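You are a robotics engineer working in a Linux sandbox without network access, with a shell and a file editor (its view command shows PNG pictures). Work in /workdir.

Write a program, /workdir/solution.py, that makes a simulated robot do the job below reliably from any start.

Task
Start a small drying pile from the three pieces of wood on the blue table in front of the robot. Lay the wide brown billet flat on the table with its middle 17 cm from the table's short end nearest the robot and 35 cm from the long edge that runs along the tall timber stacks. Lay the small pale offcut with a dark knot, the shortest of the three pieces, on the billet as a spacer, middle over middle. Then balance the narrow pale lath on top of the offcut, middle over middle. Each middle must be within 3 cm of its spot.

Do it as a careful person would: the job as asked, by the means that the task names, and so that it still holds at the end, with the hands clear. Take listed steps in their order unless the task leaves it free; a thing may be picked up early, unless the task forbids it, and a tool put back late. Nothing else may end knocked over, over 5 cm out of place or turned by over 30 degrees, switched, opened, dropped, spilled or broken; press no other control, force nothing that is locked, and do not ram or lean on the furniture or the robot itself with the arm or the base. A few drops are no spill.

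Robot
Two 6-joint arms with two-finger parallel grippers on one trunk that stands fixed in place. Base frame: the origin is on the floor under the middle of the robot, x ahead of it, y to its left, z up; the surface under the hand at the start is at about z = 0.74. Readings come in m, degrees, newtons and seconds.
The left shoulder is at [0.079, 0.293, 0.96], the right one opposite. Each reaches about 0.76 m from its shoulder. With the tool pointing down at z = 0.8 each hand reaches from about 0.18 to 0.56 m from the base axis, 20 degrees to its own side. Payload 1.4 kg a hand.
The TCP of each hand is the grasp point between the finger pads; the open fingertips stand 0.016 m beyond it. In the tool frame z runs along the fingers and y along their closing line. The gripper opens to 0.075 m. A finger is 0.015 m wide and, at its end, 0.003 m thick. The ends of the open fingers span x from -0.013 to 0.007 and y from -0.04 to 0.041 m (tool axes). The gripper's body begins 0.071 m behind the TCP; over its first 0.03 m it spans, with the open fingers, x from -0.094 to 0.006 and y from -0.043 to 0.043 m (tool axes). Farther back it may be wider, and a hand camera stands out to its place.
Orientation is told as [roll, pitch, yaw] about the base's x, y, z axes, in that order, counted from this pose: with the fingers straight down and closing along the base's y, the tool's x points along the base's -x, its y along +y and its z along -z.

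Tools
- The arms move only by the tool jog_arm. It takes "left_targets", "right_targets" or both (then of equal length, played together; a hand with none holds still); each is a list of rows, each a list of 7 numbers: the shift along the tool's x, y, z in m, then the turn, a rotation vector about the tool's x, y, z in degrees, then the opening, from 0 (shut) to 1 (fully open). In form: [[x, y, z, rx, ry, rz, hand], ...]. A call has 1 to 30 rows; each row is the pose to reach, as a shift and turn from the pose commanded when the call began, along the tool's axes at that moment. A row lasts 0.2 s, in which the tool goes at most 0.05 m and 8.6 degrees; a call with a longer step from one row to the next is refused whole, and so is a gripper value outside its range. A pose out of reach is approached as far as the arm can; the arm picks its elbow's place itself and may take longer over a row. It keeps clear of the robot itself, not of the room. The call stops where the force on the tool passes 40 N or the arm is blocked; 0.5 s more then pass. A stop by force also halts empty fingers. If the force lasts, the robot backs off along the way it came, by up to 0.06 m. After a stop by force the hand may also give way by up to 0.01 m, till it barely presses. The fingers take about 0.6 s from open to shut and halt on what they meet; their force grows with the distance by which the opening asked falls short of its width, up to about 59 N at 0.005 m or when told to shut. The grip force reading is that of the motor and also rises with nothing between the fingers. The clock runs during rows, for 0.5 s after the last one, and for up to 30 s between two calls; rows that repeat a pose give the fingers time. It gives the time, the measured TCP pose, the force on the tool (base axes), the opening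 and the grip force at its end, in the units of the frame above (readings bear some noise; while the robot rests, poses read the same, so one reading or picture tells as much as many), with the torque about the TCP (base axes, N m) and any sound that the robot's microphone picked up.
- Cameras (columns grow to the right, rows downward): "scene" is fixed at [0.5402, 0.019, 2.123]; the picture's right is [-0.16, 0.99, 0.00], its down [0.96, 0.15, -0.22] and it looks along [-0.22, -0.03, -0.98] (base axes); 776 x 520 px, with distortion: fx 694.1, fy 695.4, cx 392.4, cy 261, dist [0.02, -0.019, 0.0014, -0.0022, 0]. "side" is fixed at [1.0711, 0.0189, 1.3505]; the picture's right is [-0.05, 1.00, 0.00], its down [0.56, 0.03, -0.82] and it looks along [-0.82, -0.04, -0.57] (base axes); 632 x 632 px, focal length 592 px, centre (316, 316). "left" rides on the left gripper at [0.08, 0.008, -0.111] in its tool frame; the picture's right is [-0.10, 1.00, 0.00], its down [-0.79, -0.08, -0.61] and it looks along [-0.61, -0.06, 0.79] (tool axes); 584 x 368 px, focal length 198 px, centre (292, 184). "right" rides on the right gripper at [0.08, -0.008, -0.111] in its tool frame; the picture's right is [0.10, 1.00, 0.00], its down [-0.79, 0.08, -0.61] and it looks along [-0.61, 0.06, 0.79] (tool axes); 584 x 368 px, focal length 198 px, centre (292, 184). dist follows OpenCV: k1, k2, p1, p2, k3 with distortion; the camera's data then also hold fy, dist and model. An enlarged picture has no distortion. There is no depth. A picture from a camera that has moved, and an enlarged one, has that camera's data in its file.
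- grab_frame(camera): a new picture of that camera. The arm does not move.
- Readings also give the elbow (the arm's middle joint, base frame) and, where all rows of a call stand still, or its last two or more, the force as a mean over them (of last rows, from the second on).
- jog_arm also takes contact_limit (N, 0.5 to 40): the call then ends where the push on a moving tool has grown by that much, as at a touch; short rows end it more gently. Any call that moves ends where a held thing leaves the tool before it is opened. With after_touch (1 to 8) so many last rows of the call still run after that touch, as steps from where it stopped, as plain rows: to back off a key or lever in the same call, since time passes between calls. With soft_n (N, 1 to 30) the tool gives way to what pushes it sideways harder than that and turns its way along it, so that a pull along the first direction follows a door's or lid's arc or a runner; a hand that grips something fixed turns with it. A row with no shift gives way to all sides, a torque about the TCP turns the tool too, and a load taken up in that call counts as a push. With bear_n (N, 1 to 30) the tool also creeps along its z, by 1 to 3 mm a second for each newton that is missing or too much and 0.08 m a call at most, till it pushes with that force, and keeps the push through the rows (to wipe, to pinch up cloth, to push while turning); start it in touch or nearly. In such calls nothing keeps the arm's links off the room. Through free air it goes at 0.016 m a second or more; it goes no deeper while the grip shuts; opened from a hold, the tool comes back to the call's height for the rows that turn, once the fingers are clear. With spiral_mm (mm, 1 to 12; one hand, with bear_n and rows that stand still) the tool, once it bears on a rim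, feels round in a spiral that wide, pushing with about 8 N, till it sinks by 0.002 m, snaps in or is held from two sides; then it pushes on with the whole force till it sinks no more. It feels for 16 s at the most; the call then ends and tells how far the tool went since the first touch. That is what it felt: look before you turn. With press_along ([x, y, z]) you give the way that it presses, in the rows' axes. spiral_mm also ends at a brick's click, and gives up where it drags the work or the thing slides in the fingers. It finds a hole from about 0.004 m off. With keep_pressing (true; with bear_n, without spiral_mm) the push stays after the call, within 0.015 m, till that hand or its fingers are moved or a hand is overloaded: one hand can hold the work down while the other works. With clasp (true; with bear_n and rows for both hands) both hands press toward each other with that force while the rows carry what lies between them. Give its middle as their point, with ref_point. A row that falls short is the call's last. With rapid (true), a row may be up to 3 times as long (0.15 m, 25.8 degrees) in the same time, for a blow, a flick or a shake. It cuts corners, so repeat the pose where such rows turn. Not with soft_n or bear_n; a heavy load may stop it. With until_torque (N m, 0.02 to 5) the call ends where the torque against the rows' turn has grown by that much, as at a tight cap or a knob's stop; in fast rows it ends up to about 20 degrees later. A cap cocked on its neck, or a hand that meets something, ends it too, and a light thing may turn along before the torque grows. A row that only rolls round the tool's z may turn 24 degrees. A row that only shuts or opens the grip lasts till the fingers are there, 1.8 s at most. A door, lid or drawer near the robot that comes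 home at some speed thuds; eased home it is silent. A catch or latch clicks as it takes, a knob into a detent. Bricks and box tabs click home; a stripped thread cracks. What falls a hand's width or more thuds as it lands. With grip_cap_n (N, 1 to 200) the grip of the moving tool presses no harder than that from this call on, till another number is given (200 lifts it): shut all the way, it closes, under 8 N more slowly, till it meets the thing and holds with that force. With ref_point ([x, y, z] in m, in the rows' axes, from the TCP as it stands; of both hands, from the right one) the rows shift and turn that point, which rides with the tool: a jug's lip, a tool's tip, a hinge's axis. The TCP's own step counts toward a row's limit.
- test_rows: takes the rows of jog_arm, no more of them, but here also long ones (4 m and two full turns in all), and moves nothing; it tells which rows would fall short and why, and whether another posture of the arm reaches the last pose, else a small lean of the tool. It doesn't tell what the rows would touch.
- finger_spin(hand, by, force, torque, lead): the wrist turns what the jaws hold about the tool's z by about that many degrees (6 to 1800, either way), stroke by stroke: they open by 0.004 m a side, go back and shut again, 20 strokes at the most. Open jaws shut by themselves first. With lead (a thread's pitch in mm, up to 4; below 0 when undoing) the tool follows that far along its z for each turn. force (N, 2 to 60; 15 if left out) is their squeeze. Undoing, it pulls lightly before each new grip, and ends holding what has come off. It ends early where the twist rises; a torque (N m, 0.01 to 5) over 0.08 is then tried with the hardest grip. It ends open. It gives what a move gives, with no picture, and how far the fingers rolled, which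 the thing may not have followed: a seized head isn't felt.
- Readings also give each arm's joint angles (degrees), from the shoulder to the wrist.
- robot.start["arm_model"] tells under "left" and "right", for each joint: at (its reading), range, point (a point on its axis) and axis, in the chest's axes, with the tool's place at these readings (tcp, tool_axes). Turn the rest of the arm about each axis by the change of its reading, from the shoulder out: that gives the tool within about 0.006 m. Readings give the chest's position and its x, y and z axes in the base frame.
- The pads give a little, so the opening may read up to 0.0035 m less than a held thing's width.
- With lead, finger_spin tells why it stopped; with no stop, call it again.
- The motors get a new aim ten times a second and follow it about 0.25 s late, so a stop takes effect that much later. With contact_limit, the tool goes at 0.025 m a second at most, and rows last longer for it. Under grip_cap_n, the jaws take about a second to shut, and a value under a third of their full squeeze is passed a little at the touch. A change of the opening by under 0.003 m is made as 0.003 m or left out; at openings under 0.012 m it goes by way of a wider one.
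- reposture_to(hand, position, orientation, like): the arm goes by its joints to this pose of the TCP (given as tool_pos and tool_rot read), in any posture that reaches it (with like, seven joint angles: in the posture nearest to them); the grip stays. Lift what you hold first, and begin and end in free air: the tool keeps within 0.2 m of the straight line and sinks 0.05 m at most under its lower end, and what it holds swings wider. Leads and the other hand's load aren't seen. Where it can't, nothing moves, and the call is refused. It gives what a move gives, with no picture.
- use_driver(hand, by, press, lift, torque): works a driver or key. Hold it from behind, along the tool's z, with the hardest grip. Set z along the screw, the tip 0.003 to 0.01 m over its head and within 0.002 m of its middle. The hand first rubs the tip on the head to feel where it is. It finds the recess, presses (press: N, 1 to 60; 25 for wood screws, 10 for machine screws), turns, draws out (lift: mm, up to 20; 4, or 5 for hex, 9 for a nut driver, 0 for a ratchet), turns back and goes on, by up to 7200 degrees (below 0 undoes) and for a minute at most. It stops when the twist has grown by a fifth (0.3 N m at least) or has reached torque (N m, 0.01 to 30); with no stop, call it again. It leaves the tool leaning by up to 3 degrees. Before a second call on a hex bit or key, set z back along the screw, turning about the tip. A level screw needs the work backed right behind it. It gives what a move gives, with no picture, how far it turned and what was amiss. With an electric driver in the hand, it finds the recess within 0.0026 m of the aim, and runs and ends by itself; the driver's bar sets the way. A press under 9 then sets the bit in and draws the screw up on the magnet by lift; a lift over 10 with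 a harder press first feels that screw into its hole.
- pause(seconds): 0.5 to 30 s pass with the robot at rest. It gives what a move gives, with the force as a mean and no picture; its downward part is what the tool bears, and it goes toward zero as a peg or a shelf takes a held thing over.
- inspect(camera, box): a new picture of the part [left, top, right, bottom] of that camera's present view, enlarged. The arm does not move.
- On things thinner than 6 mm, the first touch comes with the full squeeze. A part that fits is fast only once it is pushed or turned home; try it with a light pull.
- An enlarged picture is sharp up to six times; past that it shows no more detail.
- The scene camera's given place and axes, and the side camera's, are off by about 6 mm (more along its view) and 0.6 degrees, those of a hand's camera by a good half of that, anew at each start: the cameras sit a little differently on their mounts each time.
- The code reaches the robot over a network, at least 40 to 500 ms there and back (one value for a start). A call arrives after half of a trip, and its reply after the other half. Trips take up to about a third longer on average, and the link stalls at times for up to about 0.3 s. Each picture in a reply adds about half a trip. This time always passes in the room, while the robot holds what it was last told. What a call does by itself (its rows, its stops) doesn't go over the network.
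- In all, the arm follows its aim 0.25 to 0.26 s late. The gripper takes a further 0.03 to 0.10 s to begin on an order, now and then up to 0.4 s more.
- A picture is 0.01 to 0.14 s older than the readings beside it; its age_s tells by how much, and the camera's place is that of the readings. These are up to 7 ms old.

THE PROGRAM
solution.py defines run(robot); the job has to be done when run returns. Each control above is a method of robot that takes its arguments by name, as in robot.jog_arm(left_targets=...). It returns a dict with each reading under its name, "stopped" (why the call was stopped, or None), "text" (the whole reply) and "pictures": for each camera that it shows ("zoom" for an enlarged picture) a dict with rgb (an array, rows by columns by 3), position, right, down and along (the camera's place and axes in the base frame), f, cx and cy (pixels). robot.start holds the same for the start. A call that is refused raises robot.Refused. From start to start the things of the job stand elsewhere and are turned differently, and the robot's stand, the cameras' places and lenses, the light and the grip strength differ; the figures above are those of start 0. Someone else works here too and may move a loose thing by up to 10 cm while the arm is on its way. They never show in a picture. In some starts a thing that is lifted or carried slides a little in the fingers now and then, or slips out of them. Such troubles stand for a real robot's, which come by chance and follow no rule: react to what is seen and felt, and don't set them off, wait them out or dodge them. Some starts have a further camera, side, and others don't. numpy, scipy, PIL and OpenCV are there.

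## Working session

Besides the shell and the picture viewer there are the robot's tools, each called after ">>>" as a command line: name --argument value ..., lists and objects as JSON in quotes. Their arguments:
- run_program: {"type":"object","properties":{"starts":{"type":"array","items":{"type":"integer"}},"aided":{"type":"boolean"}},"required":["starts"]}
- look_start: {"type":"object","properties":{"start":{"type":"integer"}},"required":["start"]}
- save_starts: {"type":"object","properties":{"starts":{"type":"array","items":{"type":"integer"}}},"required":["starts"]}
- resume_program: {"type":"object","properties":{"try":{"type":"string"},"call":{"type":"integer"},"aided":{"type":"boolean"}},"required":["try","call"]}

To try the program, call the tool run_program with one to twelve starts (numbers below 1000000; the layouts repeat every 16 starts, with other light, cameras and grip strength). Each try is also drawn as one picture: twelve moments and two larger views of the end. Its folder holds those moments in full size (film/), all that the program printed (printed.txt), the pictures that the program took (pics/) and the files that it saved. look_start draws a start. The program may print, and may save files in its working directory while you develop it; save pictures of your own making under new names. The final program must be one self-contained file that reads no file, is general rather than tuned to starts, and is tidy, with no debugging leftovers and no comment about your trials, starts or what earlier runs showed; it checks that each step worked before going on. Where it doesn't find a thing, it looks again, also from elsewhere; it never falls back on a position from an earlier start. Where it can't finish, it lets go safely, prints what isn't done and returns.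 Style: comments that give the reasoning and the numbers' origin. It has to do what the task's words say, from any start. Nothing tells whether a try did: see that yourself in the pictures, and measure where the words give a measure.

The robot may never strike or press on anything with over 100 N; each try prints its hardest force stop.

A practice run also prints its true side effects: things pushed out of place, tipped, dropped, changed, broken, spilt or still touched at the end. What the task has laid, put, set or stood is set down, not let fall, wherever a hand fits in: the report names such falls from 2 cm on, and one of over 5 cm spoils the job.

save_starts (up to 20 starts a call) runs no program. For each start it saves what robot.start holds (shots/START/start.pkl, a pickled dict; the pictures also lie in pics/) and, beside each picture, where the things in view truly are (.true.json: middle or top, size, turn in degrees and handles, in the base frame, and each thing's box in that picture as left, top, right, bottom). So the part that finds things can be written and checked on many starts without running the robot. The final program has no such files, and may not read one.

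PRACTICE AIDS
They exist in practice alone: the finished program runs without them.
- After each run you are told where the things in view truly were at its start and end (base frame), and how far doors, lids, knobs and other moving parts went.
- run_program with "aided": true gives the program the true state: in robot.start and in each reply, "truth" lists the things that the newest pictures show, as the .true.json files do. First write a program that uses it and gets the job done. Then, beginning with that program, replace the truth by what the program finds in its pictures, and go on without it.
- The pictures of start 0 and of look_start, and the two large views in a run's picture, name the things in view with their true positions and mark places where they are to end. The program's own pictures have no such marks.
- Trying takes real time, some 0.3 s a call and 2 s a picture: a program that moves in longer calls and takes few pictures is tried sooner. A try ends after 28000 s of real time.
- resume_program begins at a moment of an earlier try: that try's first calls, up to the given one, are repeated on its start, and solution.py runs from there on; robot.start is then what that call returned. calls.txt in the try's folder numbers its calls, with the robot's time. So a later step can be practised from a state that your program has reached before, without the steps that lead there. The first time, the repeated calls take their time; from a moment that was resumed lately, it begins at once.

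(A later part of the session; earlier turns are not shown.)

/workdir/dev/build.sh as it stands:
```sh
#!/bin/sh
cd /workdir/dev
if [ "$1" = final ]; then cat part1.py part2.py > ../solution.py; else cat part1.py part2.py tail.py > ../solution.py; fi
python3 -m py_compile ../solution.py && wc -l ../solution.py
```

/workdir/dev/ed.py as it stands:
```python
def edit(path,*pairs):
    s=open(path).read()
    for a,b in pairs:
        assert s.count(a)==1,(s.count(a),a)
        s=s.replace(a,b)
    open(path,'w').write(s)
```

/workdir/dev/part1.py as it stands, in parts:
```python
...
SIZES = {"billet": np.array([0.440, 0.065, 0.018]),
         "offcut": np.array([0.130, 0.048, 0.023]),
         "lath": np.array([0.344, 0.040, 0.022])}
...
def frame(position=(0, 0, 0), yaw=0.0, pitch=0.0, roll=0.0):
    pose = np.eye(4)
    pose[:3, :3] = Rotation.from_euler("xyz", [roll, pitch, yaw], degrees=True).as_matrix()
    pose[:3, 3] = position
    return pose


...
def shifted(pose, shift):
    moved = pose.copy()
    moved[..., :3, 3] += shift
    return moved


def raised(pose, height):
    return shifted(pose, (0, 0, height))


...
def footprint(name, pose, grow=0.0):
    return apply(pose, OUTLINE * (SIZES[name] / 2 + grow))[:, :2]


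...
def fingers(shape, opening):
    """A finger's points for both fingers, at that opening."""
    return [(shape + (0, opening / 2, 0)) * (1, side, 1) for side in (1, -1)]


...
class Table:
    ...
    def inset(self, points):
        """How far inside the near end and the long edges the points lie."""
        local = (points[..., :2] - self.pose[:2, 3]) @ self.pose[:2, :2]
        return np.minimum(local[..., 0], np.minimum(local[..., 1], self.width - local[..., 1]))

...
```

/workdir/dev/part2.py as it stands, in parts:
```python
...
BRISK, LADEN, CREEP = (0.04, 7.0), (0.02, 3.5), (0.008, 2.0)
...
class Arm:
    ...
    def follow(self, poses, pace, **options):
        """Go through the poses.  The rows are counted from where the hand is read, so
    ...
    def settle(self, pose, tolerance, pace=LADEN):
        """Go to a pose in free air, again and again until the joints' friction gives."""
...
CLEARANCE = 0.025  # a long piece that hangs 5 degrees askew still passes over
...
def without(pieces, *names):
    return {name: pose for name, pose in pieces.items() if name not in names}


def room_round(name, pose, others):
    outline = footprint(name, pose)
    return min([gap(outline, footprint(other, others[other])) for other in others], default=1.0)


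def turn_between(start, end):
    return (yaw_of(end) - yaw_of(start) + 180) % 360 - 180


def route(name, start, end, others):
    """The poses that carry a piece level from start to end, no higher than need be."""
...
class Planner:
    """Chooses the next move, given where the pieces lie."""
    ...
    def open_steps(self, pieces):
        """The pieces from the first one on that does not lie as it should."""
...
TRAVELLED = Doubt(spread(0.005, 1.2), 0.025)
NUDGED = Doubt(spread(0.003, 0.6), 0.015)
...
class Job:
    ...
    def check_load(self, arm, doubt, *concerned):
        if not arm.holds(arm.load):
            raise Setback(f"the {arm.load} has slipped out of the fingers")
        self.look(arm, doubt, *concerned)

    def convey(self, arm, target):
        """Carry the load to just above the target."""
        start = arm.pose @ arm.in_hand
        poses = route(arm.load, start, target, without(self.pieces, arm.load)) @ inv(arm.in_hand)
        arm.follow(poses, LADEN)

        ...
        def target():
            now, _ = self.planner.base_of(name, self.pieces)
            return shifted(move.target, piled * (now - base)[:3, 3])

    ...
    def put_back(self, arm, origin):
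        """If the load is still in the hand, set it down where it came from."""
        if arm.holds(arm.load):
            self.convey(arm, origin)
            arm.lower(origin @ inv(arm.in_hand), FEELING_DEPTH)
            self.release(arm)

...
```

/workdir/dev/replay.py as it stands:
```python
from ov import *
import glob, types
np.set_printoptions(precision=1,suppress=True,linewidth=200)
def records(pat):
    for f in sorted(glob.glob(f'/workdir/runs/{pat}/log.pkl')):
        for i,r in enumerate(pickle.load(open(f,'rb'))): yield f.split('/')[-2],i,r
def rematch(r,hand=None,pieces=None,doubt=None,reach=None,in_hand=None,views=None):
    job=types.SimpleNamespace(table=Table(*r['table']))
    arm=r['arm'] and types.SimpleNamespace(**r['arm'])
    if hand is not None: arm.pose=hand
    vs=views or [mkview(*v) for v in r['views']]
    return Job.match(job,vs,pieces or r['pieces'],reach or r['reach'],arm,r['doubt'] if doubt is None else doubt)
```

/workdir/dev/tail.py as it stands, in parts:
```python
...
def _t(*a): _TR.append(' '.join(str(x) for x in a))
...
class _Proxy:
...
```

```bash
cd /workdir/dev; sed -n 1,420p part2.py
```

```text
# ----------------------------------------------------------------- the arms

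# From robot.start["arm_model"]: the shoulder's distance from the arm's upright
# axis, the links' lengths, and the point in the tool frame where the last two
# axes meet.  The elbow's reading is 13.8 degrees more than its bend.
SHOULDER_OFFSET, UPPER_ARM, FOREARM, WRIST_LINK = 0.02, 0.264, 0.252, 0.074
WRIST = np.array([-0.044, 0, -0.1665])
ELBOW_OFFSET = 13.8
# At this height the fingertips pass 4 cm over the finished pile, and the hand's
# camera has a piece and its surroundings in view.
HOVER_Z = 0.86
# Metres and degrees a row: 80 % of the limit when empty, half of that with a
# load, and 4 cm a second where the hand may touch something.
BRISK, LADEN, CREEP = (0.04, 7.0), (0.02, 3.5), (0.008, 2.0)


def hand_points(opening):
    """Points all over the hand, in the tool frame."""
    edges = [np.linspace(finger[:4], finger[4:], 8).reshape(-1, 3)
             for finger in fingers(FINGER, opening)]
    return np.vstack([*edges, HAND_BODY, CAMERA_BODY])


def swollen(points, margin):
    return (np.reshape(points, (-1, 1, 3)) + margin * CORNERS).reshape(-1, 3)


class Arm:
    """One arm: its readings, its reach, and how far its hand is from where it is read.

    The readings miss the hand by some millimetres and degrees.  That drift changes
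    only slowly from pose to pose, so it is carried along and renewed at each look.
    """

    def __init__(self, robot, side):
        self.robot, self.side = robot, side
        start, outward = robot.start, 1 if side == "left" else -1
        self.limits = np.array(start["arm_model"][side]["range"])
        base, shoulder = np.array(start["arm_model"][side]["point"])[:2] + start["chest position"]
        self.base = np.r_[base[:2], shoulder[2]]
        # Beside the table, where the arm hides none of it from above.
        self.rest = frame((0.26, 0.53 * outward, 0.93), -30 * outward) @ DOWN
        # Over the table's near end, where the hand's camera sees most of it.
        self.lookout = frame((0.3, 0.12 * outward, 0.96), -15 * outward) @ DOWN
        self.turn, self.shift = np.eye(3), np.zeros(3)
        self.grip = 1.0  # the opening asked for
        self.load, self.in_hand = None, None
        self.note(start)
        picture = start["pictures"][side]
        self.given_mount = inv(self.read) @ camera_pose(picture)
        self.mount = find_mount(picture, self.given_mount, self.opening)

    def note(self, reply):
        self.read = frame(reply[f"{self.side}_tool_pos"], *reply[f"{self.side}_tool_rot"][::-1]) @ DOWN
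        self.opening = reply[f"{self.side}_grip_width"]
        self.elbow = np.array(reply[f"{self.side}_elbow"])
        self.push = reply[f"{self.side}_force"][2]

    @property
    def pose(self):
        pose = shifted(self.read, self.shift)
        pose[:3, :3] = self.turn @ pose[:3, :3]
        return pose

    def seen_at(self, pose):
        self.turn = pose[:3, :3] @ self.read[:3, :3].T
        self.shift = pose[:3, 3] - self.read[:3, 3]

    def as_read(self, poses):
        read = shifted(poses, -self.shift)
        read[..., :3, :3] = self.turn.T @ read[..., :3, :3]
        return read

    def holds(self, name):
        """Whether the shut jaws stand as far apart as the piece is wide."""
        return -0.008 < self.opening - SIZES[name][1] < 0.005  # the pads give up to 3.5 mm

    def screens(self, own_camera):
        """The convex bodies of hand and arm, with a margin for what is not modelled."""
        parts = [*fingers(FINGER, self.opening), HAND_BODY]
        if own_camera:
            return [swollen(apply(self.pose, part), 0.002) for part in parts]
        wrist = apply(self.pose, WRIST)
        joints = [self.base + self.shift, self.elbow + self.shift,
                  wrist - WRIST_LINK * self.pose[:3, 2], wrist + 0.06 * self.pose[:3, 2]]
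        return ([swollen(apply(self.pose, part), 0.025) for part in (*parts, CAMERA_BODY)]
                + [swollen(link, 0.055) for link in zip(joints, joints[1:])])

    def slack(self, read):
        """For each pose as read, the degrees left to the nearest joint limit."""
        x, y, z, tcp = np.moveaxis(read[:, :3], -1, 0)
        wrist = tcp + read[:, :3, :3] @ WRIST - self.base
        out = unit(wrist * (1, 1, 0))
        across = np.cross((0, 0, 1), out)
        link = unit(z - np.sum(z * across, 1)[:, None] * across)
        pivot = wrist - WRIST_LINK * link
        ahead, up = np.sum(pivot * out, 1) - SHOULDER_OFFSET, pivot[:, 2]
        bend = np.arccos(np.clip((ahead ** 2 + up ** 2 - UPPER_ARM ** 2 - FOREARM ** 2)
                                 / (2 * UPPER_ARM * FOREARM), -1, 1))
        shoulder = np.degrees(np.arctan2(ahead, up) - np.arctan2(
            FOREARM * np.sin(bend), UPPER_ARM + FOREARM * np.cos(bend)))
        elbow = np.degrees(bend) + ELBOW_OFFSET
        pitch = 180 - shoulder - elbow - np.degrees(np.arctan2(np.sum(link * out, 1), -link[:, 2]))
        axis = np.cross(link, across)
        roll = np.degrees(np.arctan2(np.sum(y * axis, 1), -np.sum(x * axis, 1)))
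        angles, (low, high) = np.c_[shoulder, elbow, pitch, roll], self.limits[[1, 3, 4, 6]].T
        # An elbow bent by 30 degrees leaves 17 mm of reach for corrections.
        return np.minimum(np.minimum(angles - low, high - angles).min(1) - 5, np.degrees(bend) - 30)

    def ease(self, tools, obstacles, shape):
        """For each tool pose, the least room left, in degrees at the joints and in
        millimetres round the shape; below zero where the pose will not do."""
        read = self.as_read(tools)
        to_plate = norm(np.maximum(abs(apply(read, shape) - PLATE_MIDDLE) - PLATE_SIZE / 2, 0), axis=-1)
        room = np.minimum(self.slack(read), 1000 * to_plate.min(1) - 14)  # the hand's drift at most
        for name, pose in obstacles.items():
            outside = abs(apply(inv(pose) @ tools, shape)) - SIZES[name] / 2
            beside = np.where(outside[..., 2] < 0.001, outside[..., :2].max(-1), np.inf)
            room = np.minimum(room, 1000 * beside.min(1) - 6)
        return room

    def jog(self, rows, **options):
        reply = self.robot.jog_arm(**{f"{self.side}_targets": rows}, **options)
        self.note(reply)
        if reply["stopped"]:
            raise Setback(f"the {self.side} arm stopped: {reply['stopped']}")

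        self.grip = opening
        self.jog([[0.0] * 6 + [opening]] * 2)

    def follow(self, poses, pace, **options):
        """Go through the poses.  The rows are counted from where the hand is read, so
        they take out whatever the soft joints have left it short of its last command."""
        path = [self.read]
        for goal in self.as_read(np.array(poses)):
            start = path[-1]
            change = change_from(start, goal)
            count = int(max(norm(change[:3]) / pace[0], np.degrees(norm(change[3:])) / pace[1])) + 1
            path += [between(start, goal, (row + 1) / count) for row in range(count)]
        for first in range(1, len(path), 29):
            start = self.read if first == 1 else path[first - 1]
            changes = [change_from(start, pose) for pose in path[first:first + 29]]
            rows = [[*change[:3].tolist(), *np.degrees(change[3:]).tolist(), self.grip]
                    for change in changes]
            self.jog(rows + rows[-1:], **options)

    def settle(self, pose, tolerance, pace=LADEN):
        """Go to a pose in free air, again and again until the joints' friction gives."""
        for _ in range(5):
            change = change_from(self.pose, pose)
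            if norm(change[:3]) < tolerance and np.degrees(norm(change[3:])) < 1.5:
                return
            self.follow([pose], pace)
        if norm(self.pose[:3, 3] - pose[:3, 3]) > 0.01:
            raise Setback(f"the {self.side} hand does not get to its place")

    def lower(self, pose, depth=0.0):
        """Go down to a pose, or so far below it, unless the hand is borne before.

        Each step of 4 mm also takes out the sideways wander of the last one.  The arm
        gives about 1 mm a newton, so a touch shows as steps that do not get on.  The
        joints' friction can swallow four such steps too, but reads under 3 N.
        Returns how far above the pose the hand ends.
        """
        heights = [self.pose[2, 3] - pose[2, 3]]
        while heights[-1] > 0.0015 - depth:
            stuck = [len(heights) > steps and heights[-1 - steps] - heights[-1] < 0.003 for steps in (2, 6)]
            if stuck[1] or (stuck[0] and self.push > 4):
                # Take the pressure off, or the hand would spring when the jaws move.
                self.follow([raised(self.pose, 0.008)], CREEP)
                break
            self.follow([raised(pose, max(heights[-1] - 0.004, -depth - 0.001))], CREEP)
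            heights.append(self.pose[2, 3] - pose[2, 3])
        return heights[-1]

    def slide(self, shift, axes, push):
        """Shift the command level while pressing down.  The wrist bends under this, so
        the rows are given in the axes that the tool had before."""
        # The push takes a second to build up, and without it the tips only skate.
        shares = np.r_[np.zeros(5), np.linspace(0, 1, min(int(norm(shift) / CREEP[0]) + 2, 24)), 1]
        rows = [[*(share * shift @ axes).tolist(), 0.0, 0.0, 0.0, self.grip] for share in shares]
        self.jog(rows, bear_n=push, press_along=(-axes[2]).tolist())

    def park(self):
        """Go straight up, slowly at first as the fingers are beside wood, then to rest."""
        if self.pose[2, 3] < HOVER_Z - 0.04:
            self.follow([raised(self.pose, 0.035)], CREEP)
        if norm(self.pose[:3, 3] - self.rest[:3, 3]) > 0.04:
            self.grip = 1.0
            self.follow([hovering(self.pose), self.rest], BRISK)


def hovering(tools, share=1.0):
    """The tool poses, that share of the way up to the hovering height."""
    return shifted(tools, share * np.maximum(HOVER_Z - tools[..., 2:3, 3], 0) * (0, 0, 1))


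# ----------------------------------------------------------------- planning

# A piece is carried to the target, or drawn there with shut fingertips on its top.
# The hold is the tool's pose in the piece's frame; the way names it for the tally
# of failures.
Move = namedtuple("Move", "cost name arm hold target carried way")
CLEARANCE = 0.025  # a long piece that hangs 5 degrees askew still passes over
# Tilting the hand about its closing line keeps the jaws square to the piece.  Tips
# outward lengthen the reach until the camera nears the wood; tips inward lift the
# camera over the plate.
PITCHES = (0, -10, 10, -18, 18, -25, -32)
# Pressing bends a hand that is tilted outward still farther, by up to 20 degrees.
DRAWING_PITCHES = (0, 10, 18)


def hold_at(place, yaw, pitch):
    """The tool's pose with its lowest fingertip corner at the height of the place."""
    tool = frame(yaw=yaw, pitch=pitch) @ DOWN
    return shifted(tool, np.asarray(place) - (0, 0, apply(tool, FINGER)[:, 2].min()))


def without(pieces, *names):
    return {name: pose for name, pose in pieces.items() if name not in names}


def room_round(name, pose, others):
    outline = footprint(name, pose)
    return min([gap(outline, footprint(other, others[other])) for other in others], default=1.0)


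def turn_between(start, end):
    return (yaw_of(end) - yaw_of(start) + 180) % 360 - 180


def route(name, start, end, others):
    """The poses that carry a piece level from start to end, no higher than need be."""
    turn = turn_between(start, end)
    count = int(max(apart(start, end) / LADEN[0], abs(turn) / LADEN[1]) * 1.2) + 2
    flat = [lying(name, start[:2, 3] + share * (end - start)[:2, 3], yaw_of(start) + share * turn)
            for share in np.linspace(0, 1, count)]
    for index, waypoint in enumerate(flat):
        # Swing wide where an end would pass within 6 cm of the plate.
        too_near = PLATE_MIDDLE[0] + PLATE_SIZE[0] / 2 + 0.06 - footprint(name, waypoint)[:, 0].min()
        waypoint[0, 3] += np.clip(too_near, 0, 0.012 * min(index, count - 1 - index))
    ground = np.full(count, TABLE_Z)
    for other, pose in others.items():
        near = [room_round(name, waypoint, {other: pose}) < 0.03 for waypoint in flat]
        ground[near] = np.maximum(ground[near], top_of(other, pose))
    # Climb 8 mm a step, and be up a step early because the arm trails its command.
    steps_off = np.maximum(abs(np.subtract.outer(range(count), range(count))) - 1, 0)
    heights = (ground - 0.008 * steps_off).max(1) + CLEARANCE
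    return np.array([raised(waypoint, height - TABLE_Z) for waypoint, height in zip(flat, heights)])


class Planner:
    """Chooses the next move, given where the pieces lie."""

    def __init__(self, arms, table, spot):
        self.arms, self.table, self.spot = arms, table, spot
        self.failures = Counter()

    def base_of(self, name, pieces):
        """The middle of the surface that a piece belongs on, and the pieces under it."""
        under = list(SIZES)[:list(SIZES).index(name)]
        return (raised(pieces[under[-1]], SIZES[under[-1]][2] / 2) if under else self.spot), under

    def covering(self, name, pieces):
        """The pieces that lie on this one."""
        return [other for other, pose in without(pieces, name).items()
                if pose[2, 3] > pieces[name][2, 3] + 0.004
                and room_round(name, pieces[name], {other: pose}) < 0]

    def open_steps(self, pieces):
        """The pieces from the first one on that does not lie as it should."""
        for index, name in enumerate(SIZES):
            pose, (base, _) = pieces[name], self.base_of(name, pieces)
            # A piece that was good is not dug out again for a millimetre of noise.
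            tolerance = TOLERANCE + 0.006 * bool(self.covering(name, pieces))
            if not (is_level(pose) and apart(pose, base) < tolerance
                    and abs(pose[2, 3] - SIZES[name][2] / 2 - base[2, 3]) < 0.003):
                return list(SIZES)[index:]
        return []

    def on_pile(self, name, pieces):
        """A piece's free places on the pile, with their costs.  Best is the billet
        square across the table, the offcut across it and the lath along it."""
        base, under = self.base_of(name, pieces)
        best = yaw_of(pieces["billet"]) + 90 * (name == "offcut") if under else yaw_of(self.spot) + 90
        places = []
        for turn in range(-90, 90, 15) if under else range(-40, 41, 5):
            pose = lying(name, base[:2, 3], best + turn, base[2, 3])
            outline, later = footprint(name, pose), without(pieces, name, *under)
            if room_round(name, pose, later) > 0.02 and (under or self.table.inset(outline).min() > 0):
                # The open fingers need 6 cm to either side of a later piece's middle.
                cramped = any(gap(outline, apply(other, OUTLINE * (0.035, 0.06, 0))[:, :2]) < 0
                              for other in later.values())
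                cost = abs(turn) / 40 + cramped
                places += [(pose, cost), (pose @ frame(yaw=180), cost)]
        return places

    def on_table(self, name, pieces):
        """A piece's free places on the table, the roomier and nearer the cheaper."""
        others, start = without(pieces, name), pieces[name]
        site = {"billet": lying("billet", self.spot[:2, 3], yaw_of(self.spot) + 90)}
        places = []
        for place in apply(self.table.pose, grid(np.arange(0.08, 0.5, 0.05),
                                                 np.arange(0.08, self.table.width, 0.065), 0)).reshape(-1, 3):
            for turn in (0, -45, 45, -90, 90):
                pose = lying(name, place, yaw_of(start) + turn)
                room = room_round(name, pose, others)
                if name != "billet":
                    room = min(room, room_round(name, pose, site))
                if (room > 0.03 and apart(pose, start) > 0.03
                        and self.table.inset(footprint(name, pose)).min() > 0.02):
                    places.append((pose, 0.05 / min(room, 0.1) + 2 * apart(pose, start)))
        return places

    def ease(self, arm, tools, others, opening):
        """The room at each tool pose, provided that the way down to it is free."""
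        stack = np.concatenate([hovering(tools, share) for share in np.linspace(0, 1, 4)])
        eases = arm.ease(stack, others, hand_points(opening)).reshape(4, -1)
        return np.where(eases.min(0) > 0, eases[:2].min(0), -1)

    def priced(self, move, ease):
        """The move with what tight room, a tilted hand and earlier failures add."""
        return move._replace(cost=move.cost + 10 / (5 + ease) + abs(move.way[-1]) / 30
                             + 0.5 * self.failures[move.way])

    def carries(self, name, pieces, places, offsets=(0,)):
        """The ways to grip a piece, so many of its lengths from its middle, and lay it
        in one of the places."""
        if not places or self.covering(name, pieces):
            return []
        start, others, moves = pieces[name], without(pieces, name), []
        targets = np.array([pose for pose, _ in places])
        for arm, offset, yaw, pitch in itertools.product(self.arms, offsets, (0, 180), PITCHES):
            # The tips stay 4 mm above the underside, twice the error of a look, so that
            # they touch neither the table nor the piece on which this one is laid.
            hold = hold_at(SIZES[name] * (offset, 0, -0.5) + (0, 0, 0.004), yaw, pitch)
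            at_start = self.ease(arm, (start @ hold)[None], others, FULL_OPENING)[0]
            if at_start > 0:
                eases = np.minimum(self.ease(arm, targets @ hold, others, FULL_OPENING), at_start)
                way = (name, arm.side, offset, yaw, pitch)
                moves += [self.priced(Move(cost + 3 * abs(offset) + abs(turn_between(start, target)) / 300,
                                           name, arm, hold, target, True, way), ease)
                          for (target, cost), ease in zip(places, eases)
                          if ease > 0 and abs(turn_between(start, target)) < 170]
        return sorted(moves, key=lambda move: move.cost)

    def relays(self, name, pieces):
        """The ways to lay a piece elsewhere on the table.  One whose middle is out of
        reach is taken nearer an end."""
        return self.carries(name, pieces, self.on_table(name, pieces), (0, -0.2, 0.2, -0.4, 0.4))

    def draws(self, name, pieces):
        """The ways to slide a piece that lies where the open hand cannot get at it."""
        start, others, moves = pieces[name], without(pieces, name), []
        if start[2, 3] > TABLE_Z + SIZES[name][2] or not is_level(start):
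            return []
        for heading, distance in itertools.product(np.radians(range(0, 360, 30)), (0.05, 0.08, 0.11, 0.15)):
            along = np.array([np.cos(heading), np.sin(heading), 0])
            swept = [start @ frame(share * distance * along) for share in np.linspace(0.25, 1.25, 5)]
            if (min(room_round(name, pose, others) for pose in swept) < 0.01
                    or self.table.inset(footprint(name, swept[-1])).min() < 0):
                continue
            # Pulled from ahead of its middle and in line with it, a piece trails straight.
            lead = 1 / max(abs(along[0]) / (0.35 * SIZES[name][0]), abs(along[1]) / (0.2 * SIZES[name][1]))
            for arm, pitch in itertools.product(self.arms, DRAWING_PITCHES):
                hold = hold_at(lead * along + (0, 0, SIZES[name][2] / 2), -yaw_of(start), pitch)
                ease = self.ease(arm, np.array([start, swept[-1]]) @ hold, others, 0).min()
                if ease > 0:
                    moves.append(self.priced(Move(2.5 + 3 * distance, name, arm, hold, swept[3], False,
                                                  (name, arm.side, "draw", pitch)), ease))
        return moves

    def first_passable(self, moves, pieces):
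        """The first of the moves whose whole way is in reach and clear of the plate."""
        for move in moves:
            arm, start = move.arm, pieces[move.name]
            above = hovering(start @ move.hold)
            tools = np.array([between(arm.rest, above, share) for share in np.linspace(0, 1, 10)])
            if arm.slack(arm.as_read(tools)).min() < 0:
                continue
            if not move.carried:
                return move
            others = without(pieces, move.name)
            tools = route(move.name, start, move.target, others) @ move.hold
            load = apply(inv(move.hold), CORNERS * SIZES[move.name] / 2)
            if arm.ease(tools, others, np.vstack([hand_points(SIZES[move.name][1]), load])).min() > 0:
                return move
        return None

    def onto_pile(self, name, pieces):
        return self.first_passable(self.carries(name, pieces, self.on_pile(name, pieces)), pieces)

    def aside(self, name, pieces):
        return self.first_passable(self.relays(name, pieces), pieces)

    def preparation(self, name, pieces):
        """The best move of a piece after which it can go onto the pile."""
        by_target = {}
        for move in sorted(self.draws(name, pieces) + self.relays(name, pieces), key=lambda move: move.cost):
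            by_target.setdefault(move.target.round(4).tobytes(), move)
        options = []
        for move in list(by_target.values())[:80]:
            sequel = self.onto_pile(name, {**pieces, name: move.target})
            if sequel:
                options.append(move._replace(cost=move.cost + sequel.cost))
        return self.first_passable(sorted(options, key=lambda move: move.cost), pieces)

    def next_move(self, pieces):
        name, *later = self.open_steps(pieces)
        if self.covering(name, pieces):
            return self.aside(max(later + self.covering(name, pieces), key=lambda n: pieces[n][2, 3]), pieces)
        move = self.onto_pile(name, pieces) or self.preparation(name, pieces)
        # Failing that, another piece is in the way: take the one that crowds it most.
        site = lying(name, self.base_of(name, pieces)[0][:2, 3], yaw_of(self.spot) + 90)
        for other in sorted(later, key=lambda other: min(
                room_round(name, pose, {other: pieces[other]}) for pose in (pieces[name], site))):
            move = move or self.aside(other, pieces) or self.first_passable(
```

```bash
cd /workdir/dev; sed -n 420,683p part2.py; cat tail.py; cat ed.py summ.py t_final.py
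```

```text
            move = move or self.aside(other, pieces) or self.first_passable(
                sorted(self.draws(other, pieces), key=lambda move: move.cost), pieces)
        return move


# ------------------------------------------------------------ doing the job

def spread(shift, turn):
    return np.r_[np.broadcast_to(shift, 3), np.radians(np.broadcast_to(turn, 3))]


# How far off the hand's pose may be (m, degrees) and how far to search for edges:
# before the first look, after a long move, and after a short one.
Doubt = namedtuple("Doubt", "hand reach")
UNSEEN = Doubt(spread(0.01, 2.5), 0.04)
TRAVELLED = Doubt(spread(0.005, 1.2), 0.025)
NUDGED = Doubt(spread(0.003, 0.6), 0.015)
# The same for a piece: a flat one can only slide and turn on its support, and
# one in the jaws can only slide and swing in their plane.
FLAT = spread((0.004, 0.004, 1e-4), (0.01, 0.01, 1.5))
LEANING = spread(0.004, 3.0)
GRIPPED = spread((0.012, 0.001, 0.01), (0.7, 5.0, 0.7))
FEELING_DEPTH = 0.02  # how far below its expected height a surface is still felt for
ROUNDS = 16  # three moves do the job; the rest are for making room and for mishaps


class Job:
    def __init__(self, robot):
        self.robot = robot
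        self.arms = [Arm(robot, side) for side in ("left", "right")]
        self.table, self.planner, self.pieces = None, None, {}

    def view(self, camera, picture=None):
        picture = picture or self.robot.grab_frame(camera=camera)["pictures"][camera]
        pose, screens = camera_pose(picture), [PLATE_MIDDLE + CORNERS * PLATE_SIZE / 2]
        for arm in self.arms:
            if arm.side == camera:
                arm.read = pose @ inv(arm.given_mount)  # fresher than the last move's
                pose = arm.pose @ arm.mount
            screens += arm.screens(arm.side == camera)
        return View(picture, pose, screens)

    def match(self, views, pieces, reach, arm=None, doubt=np.zeros(6)):
        """Fit the pieces, and the hand that took the first view, to the views.

        Returns the hand's pose, the pieces' poses and the pieces absent in each view.
        """
        cameras = [view.pose for view in views]
        load = arm and arm.load

        def model(x):
            hand = arm and arm.pose @ step(x[:6])
            poses = {name: (hand @ arm.in_hand if name == load else pose) @ step(change)
                     for (name, pose), change in zip(pieces.items(), x[6:].reshape(-1, 6))}
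            return ([hand @ arm.mount, *cameras[1:]] if arm else cameras), poses

        spreads = [GRIPPED if name == load else FLAT if is_level(pose) else LEANING
                   for name, pose in pieces.items()]
        x, absent = fit(views, self.table, model, np.concatenate([doubt, *spreads]), reach)
        return arm and arm.pose @ step(x[:6]), model(x)[1], absent

    def look(self, arm, doubt, *concerned):
        """Renew what is known of the hand and the pieces, from its camera and from above."""
        views = [self.view(arm.side), self.view("scene")]
        reach = TRAVELLED.reach if arm.load else doubt.reach  # a load may have slid
        hand, pieces, (near, above) = self.match(views, self.pieces, reach, arm, doubt.hand)
        # The hand's camera sees the farther pieces too poorly to overrule the one above.
        astray = above | (near & {arm.load, *concerned})
        if astray:
            raise Setback(f"not where it should be: {', '.join(sorted(astray))}")
        arm.seen_at(hand)
        self.pieces = pieces
        if arm.load:
            arm.in_hand = inv(hand) @ pieces[arm.load]

    def viewpoints(self):
        """Views of the table: from above, and then from wherever else there is one."""
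        yield self.view("scene")
        if "side" in self.robot.start["pictures"]:
            yield self.view("side")
        for arm in self.arms:
            arm.follow([arm.lookout], BRISK)
            view = self.view(arm.side)
            arm.park()
            yield view

    def survey(self):
        """Find the table and all pieces, with both arms out of the way."""
        for arm in self.arms:
            arm.park()
        expected, found = self.pieces, {}
        for view in self.viewpoints():
            self.table = self.table or find_table(view)
            if not self.table:
                continue
            if expected:
                # What is still where it was left is known even if mostly covered.
                _, pieces, (absent,) = self.match([view], expected, 0.015)
                expected, found = {}, without(pieces, *absent)
            if len(found) < len(SIZES):
                _, pieces, (absent,) = self.match([view], {**find_pieces(view, self.table), **found}, 0.015)
                found = {**without(pieces, *absent), **found}
            if len(found) == len(SIZES):
                self.pieces = {}
                for name in sorted(found, key=lambda name: found[name][2, 3]):
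                    self.lay(name, found[name])
                return
        self.pieces = {}
        raise Setback("cannot find the " + (" and the ".join(without(SIZES, *found)) if self.table else "table"))

    def lay(self, name, pose):
        """Note a piece as lying there, on whatever is under it."""
        self.pieces[name] = resting(name, pose[:2, 3], yaw_of(pose), without(self.pieces, name))

    def take_bearings(self, first_views):
        """Fix the pile's spot, and get each hand's drift from its first picture."""
        on_left = self.table.stacks_on_left([self.view("scene"), *(view for view, _ in first_views)])
        across = self.table.width - FROM_STACK_EDGE if on_left else FROM_STACK_EDGE
        self.planner = Planner(self.arms, self.table, self.table.pose @ frame((FROM_NEAR_END, across, 0)))
        for arm, (view, read) in zip(self.arms, first_views):
            parked, arm.read = arm.read, read
            hand, _, (absent,) = self.match([view], self.pieces, UNSEEN.reach, arm, UNSEEN.hand)
            if len(absent) < 2:
                arm.seen_at(hand)
            arm.read = parked

    def approach(self, move, grip):
        """Bring the fingertips to 2 cm over the piece, looking on the way."""
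        arm, name = move.arm, move.name
        arm.grip = grip
        arm.follow([hovering(self.pieces[name] @ move.hold)], BRISK)
        self.look(arm, Doubt(TRAVELLED.hand, UNSEEN.reach), name)
        low = SIZES[name][2] / 2 + 0.02 - apply(move.hold, FINGER)[:, 2].min()
        arm.follow([raised(self.pieces[name] @ move.hold, low)], LADEN)
        self.look(arm, NUDGED, name)

    def pick(self, move):
        arm, name = move.arm, move.name
        self.approach(move, 1.0)
        for _ in range(3):
            # A fingertip that lands on the wood stops the hand at least 14 mm too high.
            if arm.lower(self.pieces[name] @ move.hold) < 0.007:
                break
            arm.follow([raised(arm.pose, 0.025)], CREEP)
            self.look(arm, NUDGED, name)
        else:
            raise Setback(f"the fingers do not get round the {name}")
        self.look(arm, NUDGED, name)
        arm.set_grip(0.0)
        if not arm.holds(name):
            raise Setback(f"the jaws shut to {arm.opening:.3f} m, which is not the {name}")
        # The jaws square and centre the piece; along their plane it stays as it lay.
        offset = change_from(arm.pose @ inv(move.hold), self.pieces[name]) * (1, 0, 1, 0, 1, 0)
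        arm.load, arm.in_hand = name, inv(move.hold) @ step(offset)

    def check_load(self, arm, doubt, *concerned):
        if not arm.holds(arm.load):
            raise Setback(f"the {arm.load} has slipped out of the fingers")
        self.look(arm, doubt, *concerned)

    def convey(self, arm, target):
        """Carry the load to just above the target."""
        start = arm.pose @ arm.in_hand
        poses = route(arm.load, start, target, without(self.pieces, arm.load)) @ inv(arm.in_hand)
        arm.follow(poses, LADEN)

    def release(self, arm):
        self.lay(arm.load, arm.pose @ arm.in_hand)
        arm.load = None
        arm.set_grip(1.0)

    def carry(self, move):
        arm, name = move.arm, move.name
        origin = self.pieces[name]
        # The target goes with the piece under it, which each look measures anew.
        base, under = self.planner.base_of(name, self.pieces)
        piled = apart(base, move.target) < 0.001

        def target():
            now, _ = self.planner.base_of(name, self.pieces)
            return shifted(move.target, piled * (now - base)[:3, 3])

        self.pick(move)
        try:
            arm.settle(raised(arm.pose, CLEARANCE), 0.008, CREEP)
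            self.check_load(arm, NUDGED)
            self.convey(arm, target())
            self.check_load(arm, TRAVELLED, *under)
            arm.lower(raised(target(), 0.012) @ inv(arm.in_hand))
            self.check_load(arm, NUDGED, *under)
            if abs(arm.lower(target() @ inv(arm.in_hand), FEELING_DEPTH)) > 0.012:
                raise Setback(f"the {name} comes to rest at the wrong height")
        except Setback:
            self.put_back(arm, origin)
            raise
        self.release(arm)

    def put_back(self, arm, origin):
        """If the load is still in the hand, set it down where it came from."""
        if arm.holds(arm.load):
            self.convey(arm, origin)
            arm.lower(origin @ inv(arm.in_hand), FEELING_DEPTH)
            self.release(arm)

    def draw(self, move):
        """Slide a piece with the shut fingertips, whose rubber grips better than the paint."""
        arm, name = move.arm, move.name
        shift = (move.target - self.pieces[name])[:3, 3]
        self.approach(move, 0.0)
        if abs(arm.lower(self.pieces[name] @ move.hold, FEELING_DEPTH)) > 0.01:
            raise Setback(f"the fingertips do not meet the {name}")
        start, heading, commanded = arm.pose, unit(shift), 0.0
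        for _ in range(4):
            # The fingertips trail the command by centimetres, so go on for the rest.
            rest = norm(shift) - (arm.pose - start)[:3, 3] @ heading
            if arm.pose[2, 3] < start[2, 3] - 0.01:
                raise Setback(f"the fingertips have slid off the {name}")
            if rest < 0.01:
                break
            arm.slide(rest * heading, start[:3, :3], 10)
            commanded += rest
        # Unbend the wrist before lifting, or the fingers would flick over the wood.
        arm.slide(((arm.pose - start)[:3, 3] @ heading - commanded) * heading, start[:3, :3], 4)
        self.pieces[name] = shifted(self.pieces[name], shift)

    def let_go(self):
        """Open any hand that is still shut on something."""
        for arm in self.arms:
            if arm.load and arm.holds(arm.load):
                arm.lower(arm.pose, HOVER_Z - TABLE_Z)
            if arm.grip < 1 and (arm.load or arm.opening > 0.01):
                arm.set_grip(1.0)
            arm.load = None

    def run(self):
        """Work until the pile stands; return what is left undone."""
        first_views = [(self.view(arm.side, self.robot.start["pictures"][arm.side]), arm.read)
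                       for arm in self.arms]
        undone = list(SIZES)
        for rounds_left in range(ROUNDS, -1, -1):
            move = None
            try:
                self.let_go()
                self.survey()
                if not self.planner:
                    self.take_bearings(first_views)
                undone = self.planner.open_steps(self.pieces)
                if not undone or not rounds_left:
                    break
                move = self.planner.next_move(self.pieces)
                if not move:
                    print(f"There is no way to get the {undone[0]} to its place.")
                    break
                (self.carry if move.carried else self.draw)(move)
            except (Setback, self.robot.Refused) as trouble:
                print(f"Looking again: {trouble}.")
                if move:
                    self.planner.failures[move.way] += 1
        return undone


def run(robot):
    undone = Job(robot).run()
    print(f"Not done: the {' and the '.join(undone)} not laid." if undone else "The pile stands.")


# ---- DEV LOGGING (not in the final file)
import pickle as _pk, traceback as _tb
_LOG, _TR = [], []
_NM={'wide wooden billet':'billet','wooden offcut':'offcut','short pale lath':'lath'}
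np.set_printoptions(precision=1,suppress=True,linewidth=200)
def _t(*a): _TR.append(' '.join(str(x) for x in a))
def _rpy(p): return Rotation.from_matrix(p[:3,:3]).as_euler('xyz',degrees=True)
class _Proxy:
    def __init__(s,r): s.r=r; s.start=r.start; s.Refused=r.Refused; s.truth={}; s.clock=0
    def grab_frame(s,camera):
        a=s.r.grab_frame(camera=camera)
        for t in a.get('truth',[]) if isinstance(a.get('truth',[]),list) else a['truth'].get('things',[]):
            if t['name'] in _NM: s.truth[_NM[t['name']]]=t
        return a
    def jog_arm(s,**k):
        a=s.r.jog_arm(**k); h='left' if 'left_targets' in k else 'right'; r=k[h+'_targets']; s.clock=a['clock']
        _t('   jog %.1f'%a['clock'],h[0],len(r),np.array(r[-1][:3])*1000,np.array(r[-1][3:]),[x for x in k if 'targ' not in x] or '','->',np.array(a[h+'_tool_pos'])*1000,a[h+'_tool_rot'],'F',a[h+'_force'],'w',a[h+'_grip_width'],a[h+'_grip_force'],a['stopped'] or '', ('SOUND '+a['text']) if 'thud' in a['text'] or 'sound' in a['text'].lower() else '')
        return a
_match=Job.match
def _m(self,views,pieces,reach,arm=None,doubt=np.zeros(6)):
    rec=dict(views=[(v.picture,v.pose.copy(),v.screens) for v in views],pieces=dict(pieces),reach=reach,doubt=doubt,table=(self.table.pose,self.table.width),
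             arm=arm and dict(pose=arm.pose,mount=arm.mount,load=arm.load,in_hand=arm.in_hand,side=arm.side),truth=dict(self.robot.truth))
    hand,P,astray=out=_match(self,views,pieces,reach,arm,doubt); astray=astray if any(astray) else None
    rec.update(hand=hand,after=dict(P),astray=astray,cams=[v.pose for v in views]); _LOG.append(rec)
    msg='look#%d'%(len(_LOG)-1)
    if arm:
        msg+=' %s dhand %s %s drift %s %s'%(arm.side[0],(hand-arm.pose)[:3,3]*1000,np.degrees(Rotation.from_matrix(hand[:3,:3]@arm.pose[:3,:3].T).as_rotvec()),(hand-arm.read)[:3,3]*1000,np.degrees(Rotation.from_matrix(hand[:3,:3]@arm.read[:3,:3].T).as_rotvec()))
    for n,p in P.items():
        msg+=' | %s %s %s'%(n[0],p[:3,3]*1000,_rpy(p))
        t=self.robot.truth.get(n)
        if t: msg+=' err %s tilt %s'%((p[:3,3]-t['centre'])*1000,t['tilt'])
    _t(msg,'ASTRAY %s'%astray if astray else '')
    return out
Job.match=_m
for _n in ('carry','draw'):
    def _w(self,move,_f=getattr(Job,_n),_n=_n):
        _t('==',_n,move.way,'cost %.1f'%move.cost,move.target[:3,3]*1000,'%.0f'%yaw_of(move.target)); print(_n,*move.way,end='; ')
        try: _f(self,move)
        except Exception as e: _t('!!',repr(e)); raise
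    setattr(Job,_n,_w)
_td=Arm.lower
def _td2(self,pose,depth=0.0):
    r=_td(self,pose,depth); _t('  touch' if depth else '  lower','above %.1f'%(r*1000),'lateral',(self.pose-pose)[:2,3]*1000); return r
Arm.lower=_td2
_run=run
def run(robot):
    p=_Proxy(robot)
    try: _run(p); print('clock',p.clock)
    except Exception: print(_tb.format_exc()[-900:])
    open('trace.txt','w').write('\n'.join(_TR)); _pk.dump(_LOG,open('log.pkl','wb'))
def edit(path,*pairs):
    s=open(path).read()
    for a,b in pairs:
        assert s.count(a)==1,(s.count(a),a)
        s=s.replace(a,b)
    open(path,'w').write(s)
import sys,glob,re
for f in sorted(glob.glob(f'/workdir/runs/{sys.argv[1]}/trace.txt')):
    out=[]; F=0
    for l in open(f):
        l=re.sub(r'\s+',' ',l.strip())
        if l.startswith('=='): out.append('\n   '+l.split("'")[1][0]+('D' if 'draw' in l else ''))
        m=re.match(r'(touch|lower) above (\S+) lateral \[(.*)\]',l)
        if m: x=[float(v) for v in m[3].split()]; out.append('%s%s/%.1f'%(m[1][0],m[2],(x[0]**2+x[1]**2)**.5))
        m=re.search(r' F \[(.*?)\]',l)
        if m: F=max(F,float(m[1].split(',')[2]))
        if l.startswith('!!'): out.append(l[:70])
        if 'ASTRAY' in l: out.append(l.split()[0]+l.split('ASTRAY')[1].replace('set()','-'))
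        if 'SOUND' in l: out.append('SOUND')
    print(f.split('/')[-2],'Fz',F,' '.join(out).replace('\n',' ;') )
from replay import *
import re
for f in sorted(glob.glob(f'/workdir/runs/{sys.argv[1]}/log.pkl')):
    r=pickle.load(open(f,'rb'))[-1]; P=r['after']; T={n:np.array(t['centre']) for n,t in r['truth'].items()}; tb=Table(*r['table'])
    s=(tb.pose@frame((.17,.35,0)))[:3,3]
    print(f.split('/')[-2],'seen b',(P['billet'][:3,3]-s)[:2]*1000,'o',(P['offcut']-P['billet'])[:2,3]*1000,'l',(P['lath']-P['offcut'])[:2,3]*1000,
      '| true o',(T['offcut']-T['billet'])[:2]*1000,'l',(T['lath']-T['offcut'])[:2]*1000)
```

```bash
cd /workdir/dev; cat > e1.py <<'EOF'
from ed import edit
edit('part2.py',
("        while heights[-1] > 0.0015 - depth:\n", "        while len(heights) == 1 or heights[-1] > 0.0015 - depth:\n"),
('''    def convey(self, arm, target):
        """Carry the load to just above the target."""
        start = arm.pose @ arm.in_hand
        poses = route(arm.load, start, target, without(self.pieces, arm.load)) @ inv(arm.in_hand)
        arm.follow(poses, LADEN)
''','''    def way_to(self, arm, target):
        """The load's poses from where it is to just above the target."""
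        return route(arm.load, arm.pose @ arm.in_hand, target, without(self.pieces, arm.load))
'''),
('''            arm.settle(raised(arm.pose, CLEARANCE), 0.008, CREEP)
            self.check_load(arm, NUDGED)
            self.convey(arm, target())
            self.check_load(arm, TRAVELLED, *under)
''','''            arm.settle(raised(arm.pose, CLEARANCE), 0.008, CREEP)
            self.check_load(arm, NUDGED)
            # A look every 5 s keeps the load level even if it slides in the fingers.
            poses = self.way_to(arm, target())
            for leg in np.array_split(poses, len(poses) // 25 + 1):
                arm.follow(leg @ inv(arm.in_hand), LADEN)
                self.check_load(arm, TRAVELLED)
'''),
('''        except Setback:
            self.put_back(arm, origin)
''','''        except Exception:
            self.put_back(arm, origin)
'''),
("            self.convey(arm, origin)\n","            arm.follow(self.way_to(arm, origin) @ inv(arm.in_hand), LADEN)\n"),
('''        undone = list(SIZES)
        for rounds_left''','''        undone, surveys_failed = list(SIZES), 0
        for rounds_left'''),
('''            except (Setback, self.robot.Refused) as trouble:
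                print(f"Looking again: {trouble}.")
                if move:
                    self.planner.failures[move.way] += 1
''','''            except Exception as trouble:  # a refused call or a failed fit is a setback too
                print(f"Setback: {trouble}.")
                surveys_failed = 0 if move else surveys_failed + 1
                if move:
                    self.planner.failures[move.way] += 1
                elif surveys_failed == 3:
                    break
'''),
)
EOF
python3 e1.py; ./build.sh; grep -n "def carry" -A34 part2.py
```

```text
1291 ../solution.py
589:    def carry(self, move):
590-        arm, name = move.arm, move.name
591-        origin = self.pieces[name]
592-        # The target goes with the piece under it, which each look measures anew.
593-        base, under = self.planner.base_of(name, self.pieces)
594-        piled = apart(base, move.target) < 0.001
595-
596-        def target():
597-            now, _ = self.planner.base_of(name, self.pieces)
598-            return shifted(move.target, piled * (now - base)[:3, 3])
599-
600-        self.pick(move)
601-        try:
602-            arm.settle(raised(arm.pose, CLEARANCE), 0.008, CREEP)
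603-            self.check_load(arm, NUDGED)
604-            # A look every 5 s keeps the load level even if it slides in the fingers.
605-            poses = self.way_to(arm, target())
606-            for leg in np.array_split(poses, len(poses) // 25 + 1):
607-                arm.follow(leg @ inv(arm.in_hand), LADEN)
608-                self.check_load(arm, TRAVELLED)
609-            arm.lower(raised(target(), 0.012) @ inv(arm.in_hand))
610-            self.check_load(arm, NUDGED, *under)
611-            if abs(arm.lower(target() @ inv(arm.in_hand), FEELING_DEPTH)) > 0.012:
612-                raise Setback(f"the {name} comes to rest at the wrong height")
613-        except Exception:
614-            self.put_back(arm, origin)
615-            raise
616-        self.release(arm)
617-
618-    def put_back(self, arm, origin):
619-        """If the load is still in the hand, set it down where it came from."""
620-        if arm.holds(arm.load):
621-            arm.follow(self.way_to(arm, origin) @ inv(arm.in_hand), LADEN)
622-            arm.lower(origin @ inv(arm.in_hand), FEELING_DEPTH)
623-            self.release(arm)
```

```bash
cd /workdir/dev; cat > e1.py <<'EOF'
from ed import edit
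edit('part2.py',
("            arm.follow(self.way_to(arm, origin) @ inv(arm.in_hand), LADEN)\n",
 "            # Go a piece's thickness higher, since one may be lying where it is not expected.\n"
 "            arm.follow(raised(self.way_to(arm, origin), 0.02) @ inv(arm.in_hand), LADEN)\n"),
)
EOF
python3 e1.py
cat > faults.py <<'EOF'

# ---- FAULT INJECTION (practice only)
_rng=None; _state={'drop':None,'done':set()}
_run1=run
def run(robot):
    global _rng
    _rng=np.random.default_rng(int(abs(robot.start['left_tool_pos'][2]*1e4)+abs(robot.start['right_tool_pos'][1]*1e7))+SEED)
    _state['victim']=VICTIMS[_rng.integers(len(VICTIMS))]; print('victim',_state['victim'])
    _run1(robot)
if FAULT=='drop':
    _way=Job.way_to
    def _w2(self,arm,target):
        p=_way(self,arm,target)
        if arm.load==_state['victim'] and 'drop' not in _state['done']:
            _state['done'].add('drop'); _state['drop']=int(_rng.uniform(*WHEN)*len(p)); _t('!! will drop after',_state['drop'],'of',len(p))
        return p
    Job.way_to=_w2
    _jog=_Proxy.jog_arm
    def _j2(s,**k):
        h=[x for x in k if 'targets' in x][0]
        if _state['drop'] is not None:
            rows=[list(r) for r in k[h]]
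            if _state['drop']<len(rows):
                i=min(_state['drop'],max(len(rows)-3,0))
                for r in rows[i:i+3]: r[6]=1.0
                k[h]=rows; _state['drop']=None
            else: _state['drop']-=len(rows)
        return _jog(s,**k)
    _Proxy.jog_arm=_j2
if FAULT=='move':
    _nm=Planner.next_move
    def _n2(self,pieces):
        v=_state['victim']
        if self.open_steps(pieces)[0]==v and 'move' not in _state['done']:
            _state['done'].add('move'); true=pieces[v]
            for _ in range(30):
                a=_rng.uniform(0,6.28); d=_rng.uniform(*DIST)
                pieces[v]=shifted(true,(d*np.cos(a),d*np.sin(a),0))@frame(yaw=_rng.uniform(-TURN,TURN))
                if room_round(v,pieces[v],without(pieces,v))>0.005 and self.table.inset(footprint(v,pieces[v])).min()>0:
                    m=_nm(self,pieces)
                    if m and m.name==v:
                        _t('!! moved',v,(inv(true)@pieces[v])[:2,3]*1000,'%.0f'%turn_between(true,pieces[v])); return m
            pieces[v]=true
        return _nm(self,pieces)
    Planner.next_move=_n2
EOF
cat > fbuild.sh <<'EOF'
#!/bin/sh
cd /workdir/dev
(cat part1.py part2.py tail.py; echo "$1"; cat faults.py) > ../solution.py; python3 -m py_compile ../solution.py
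EOF
chmod +x fbuild.sh; ./build.sh
```

```text
1292 ../solution.py
```

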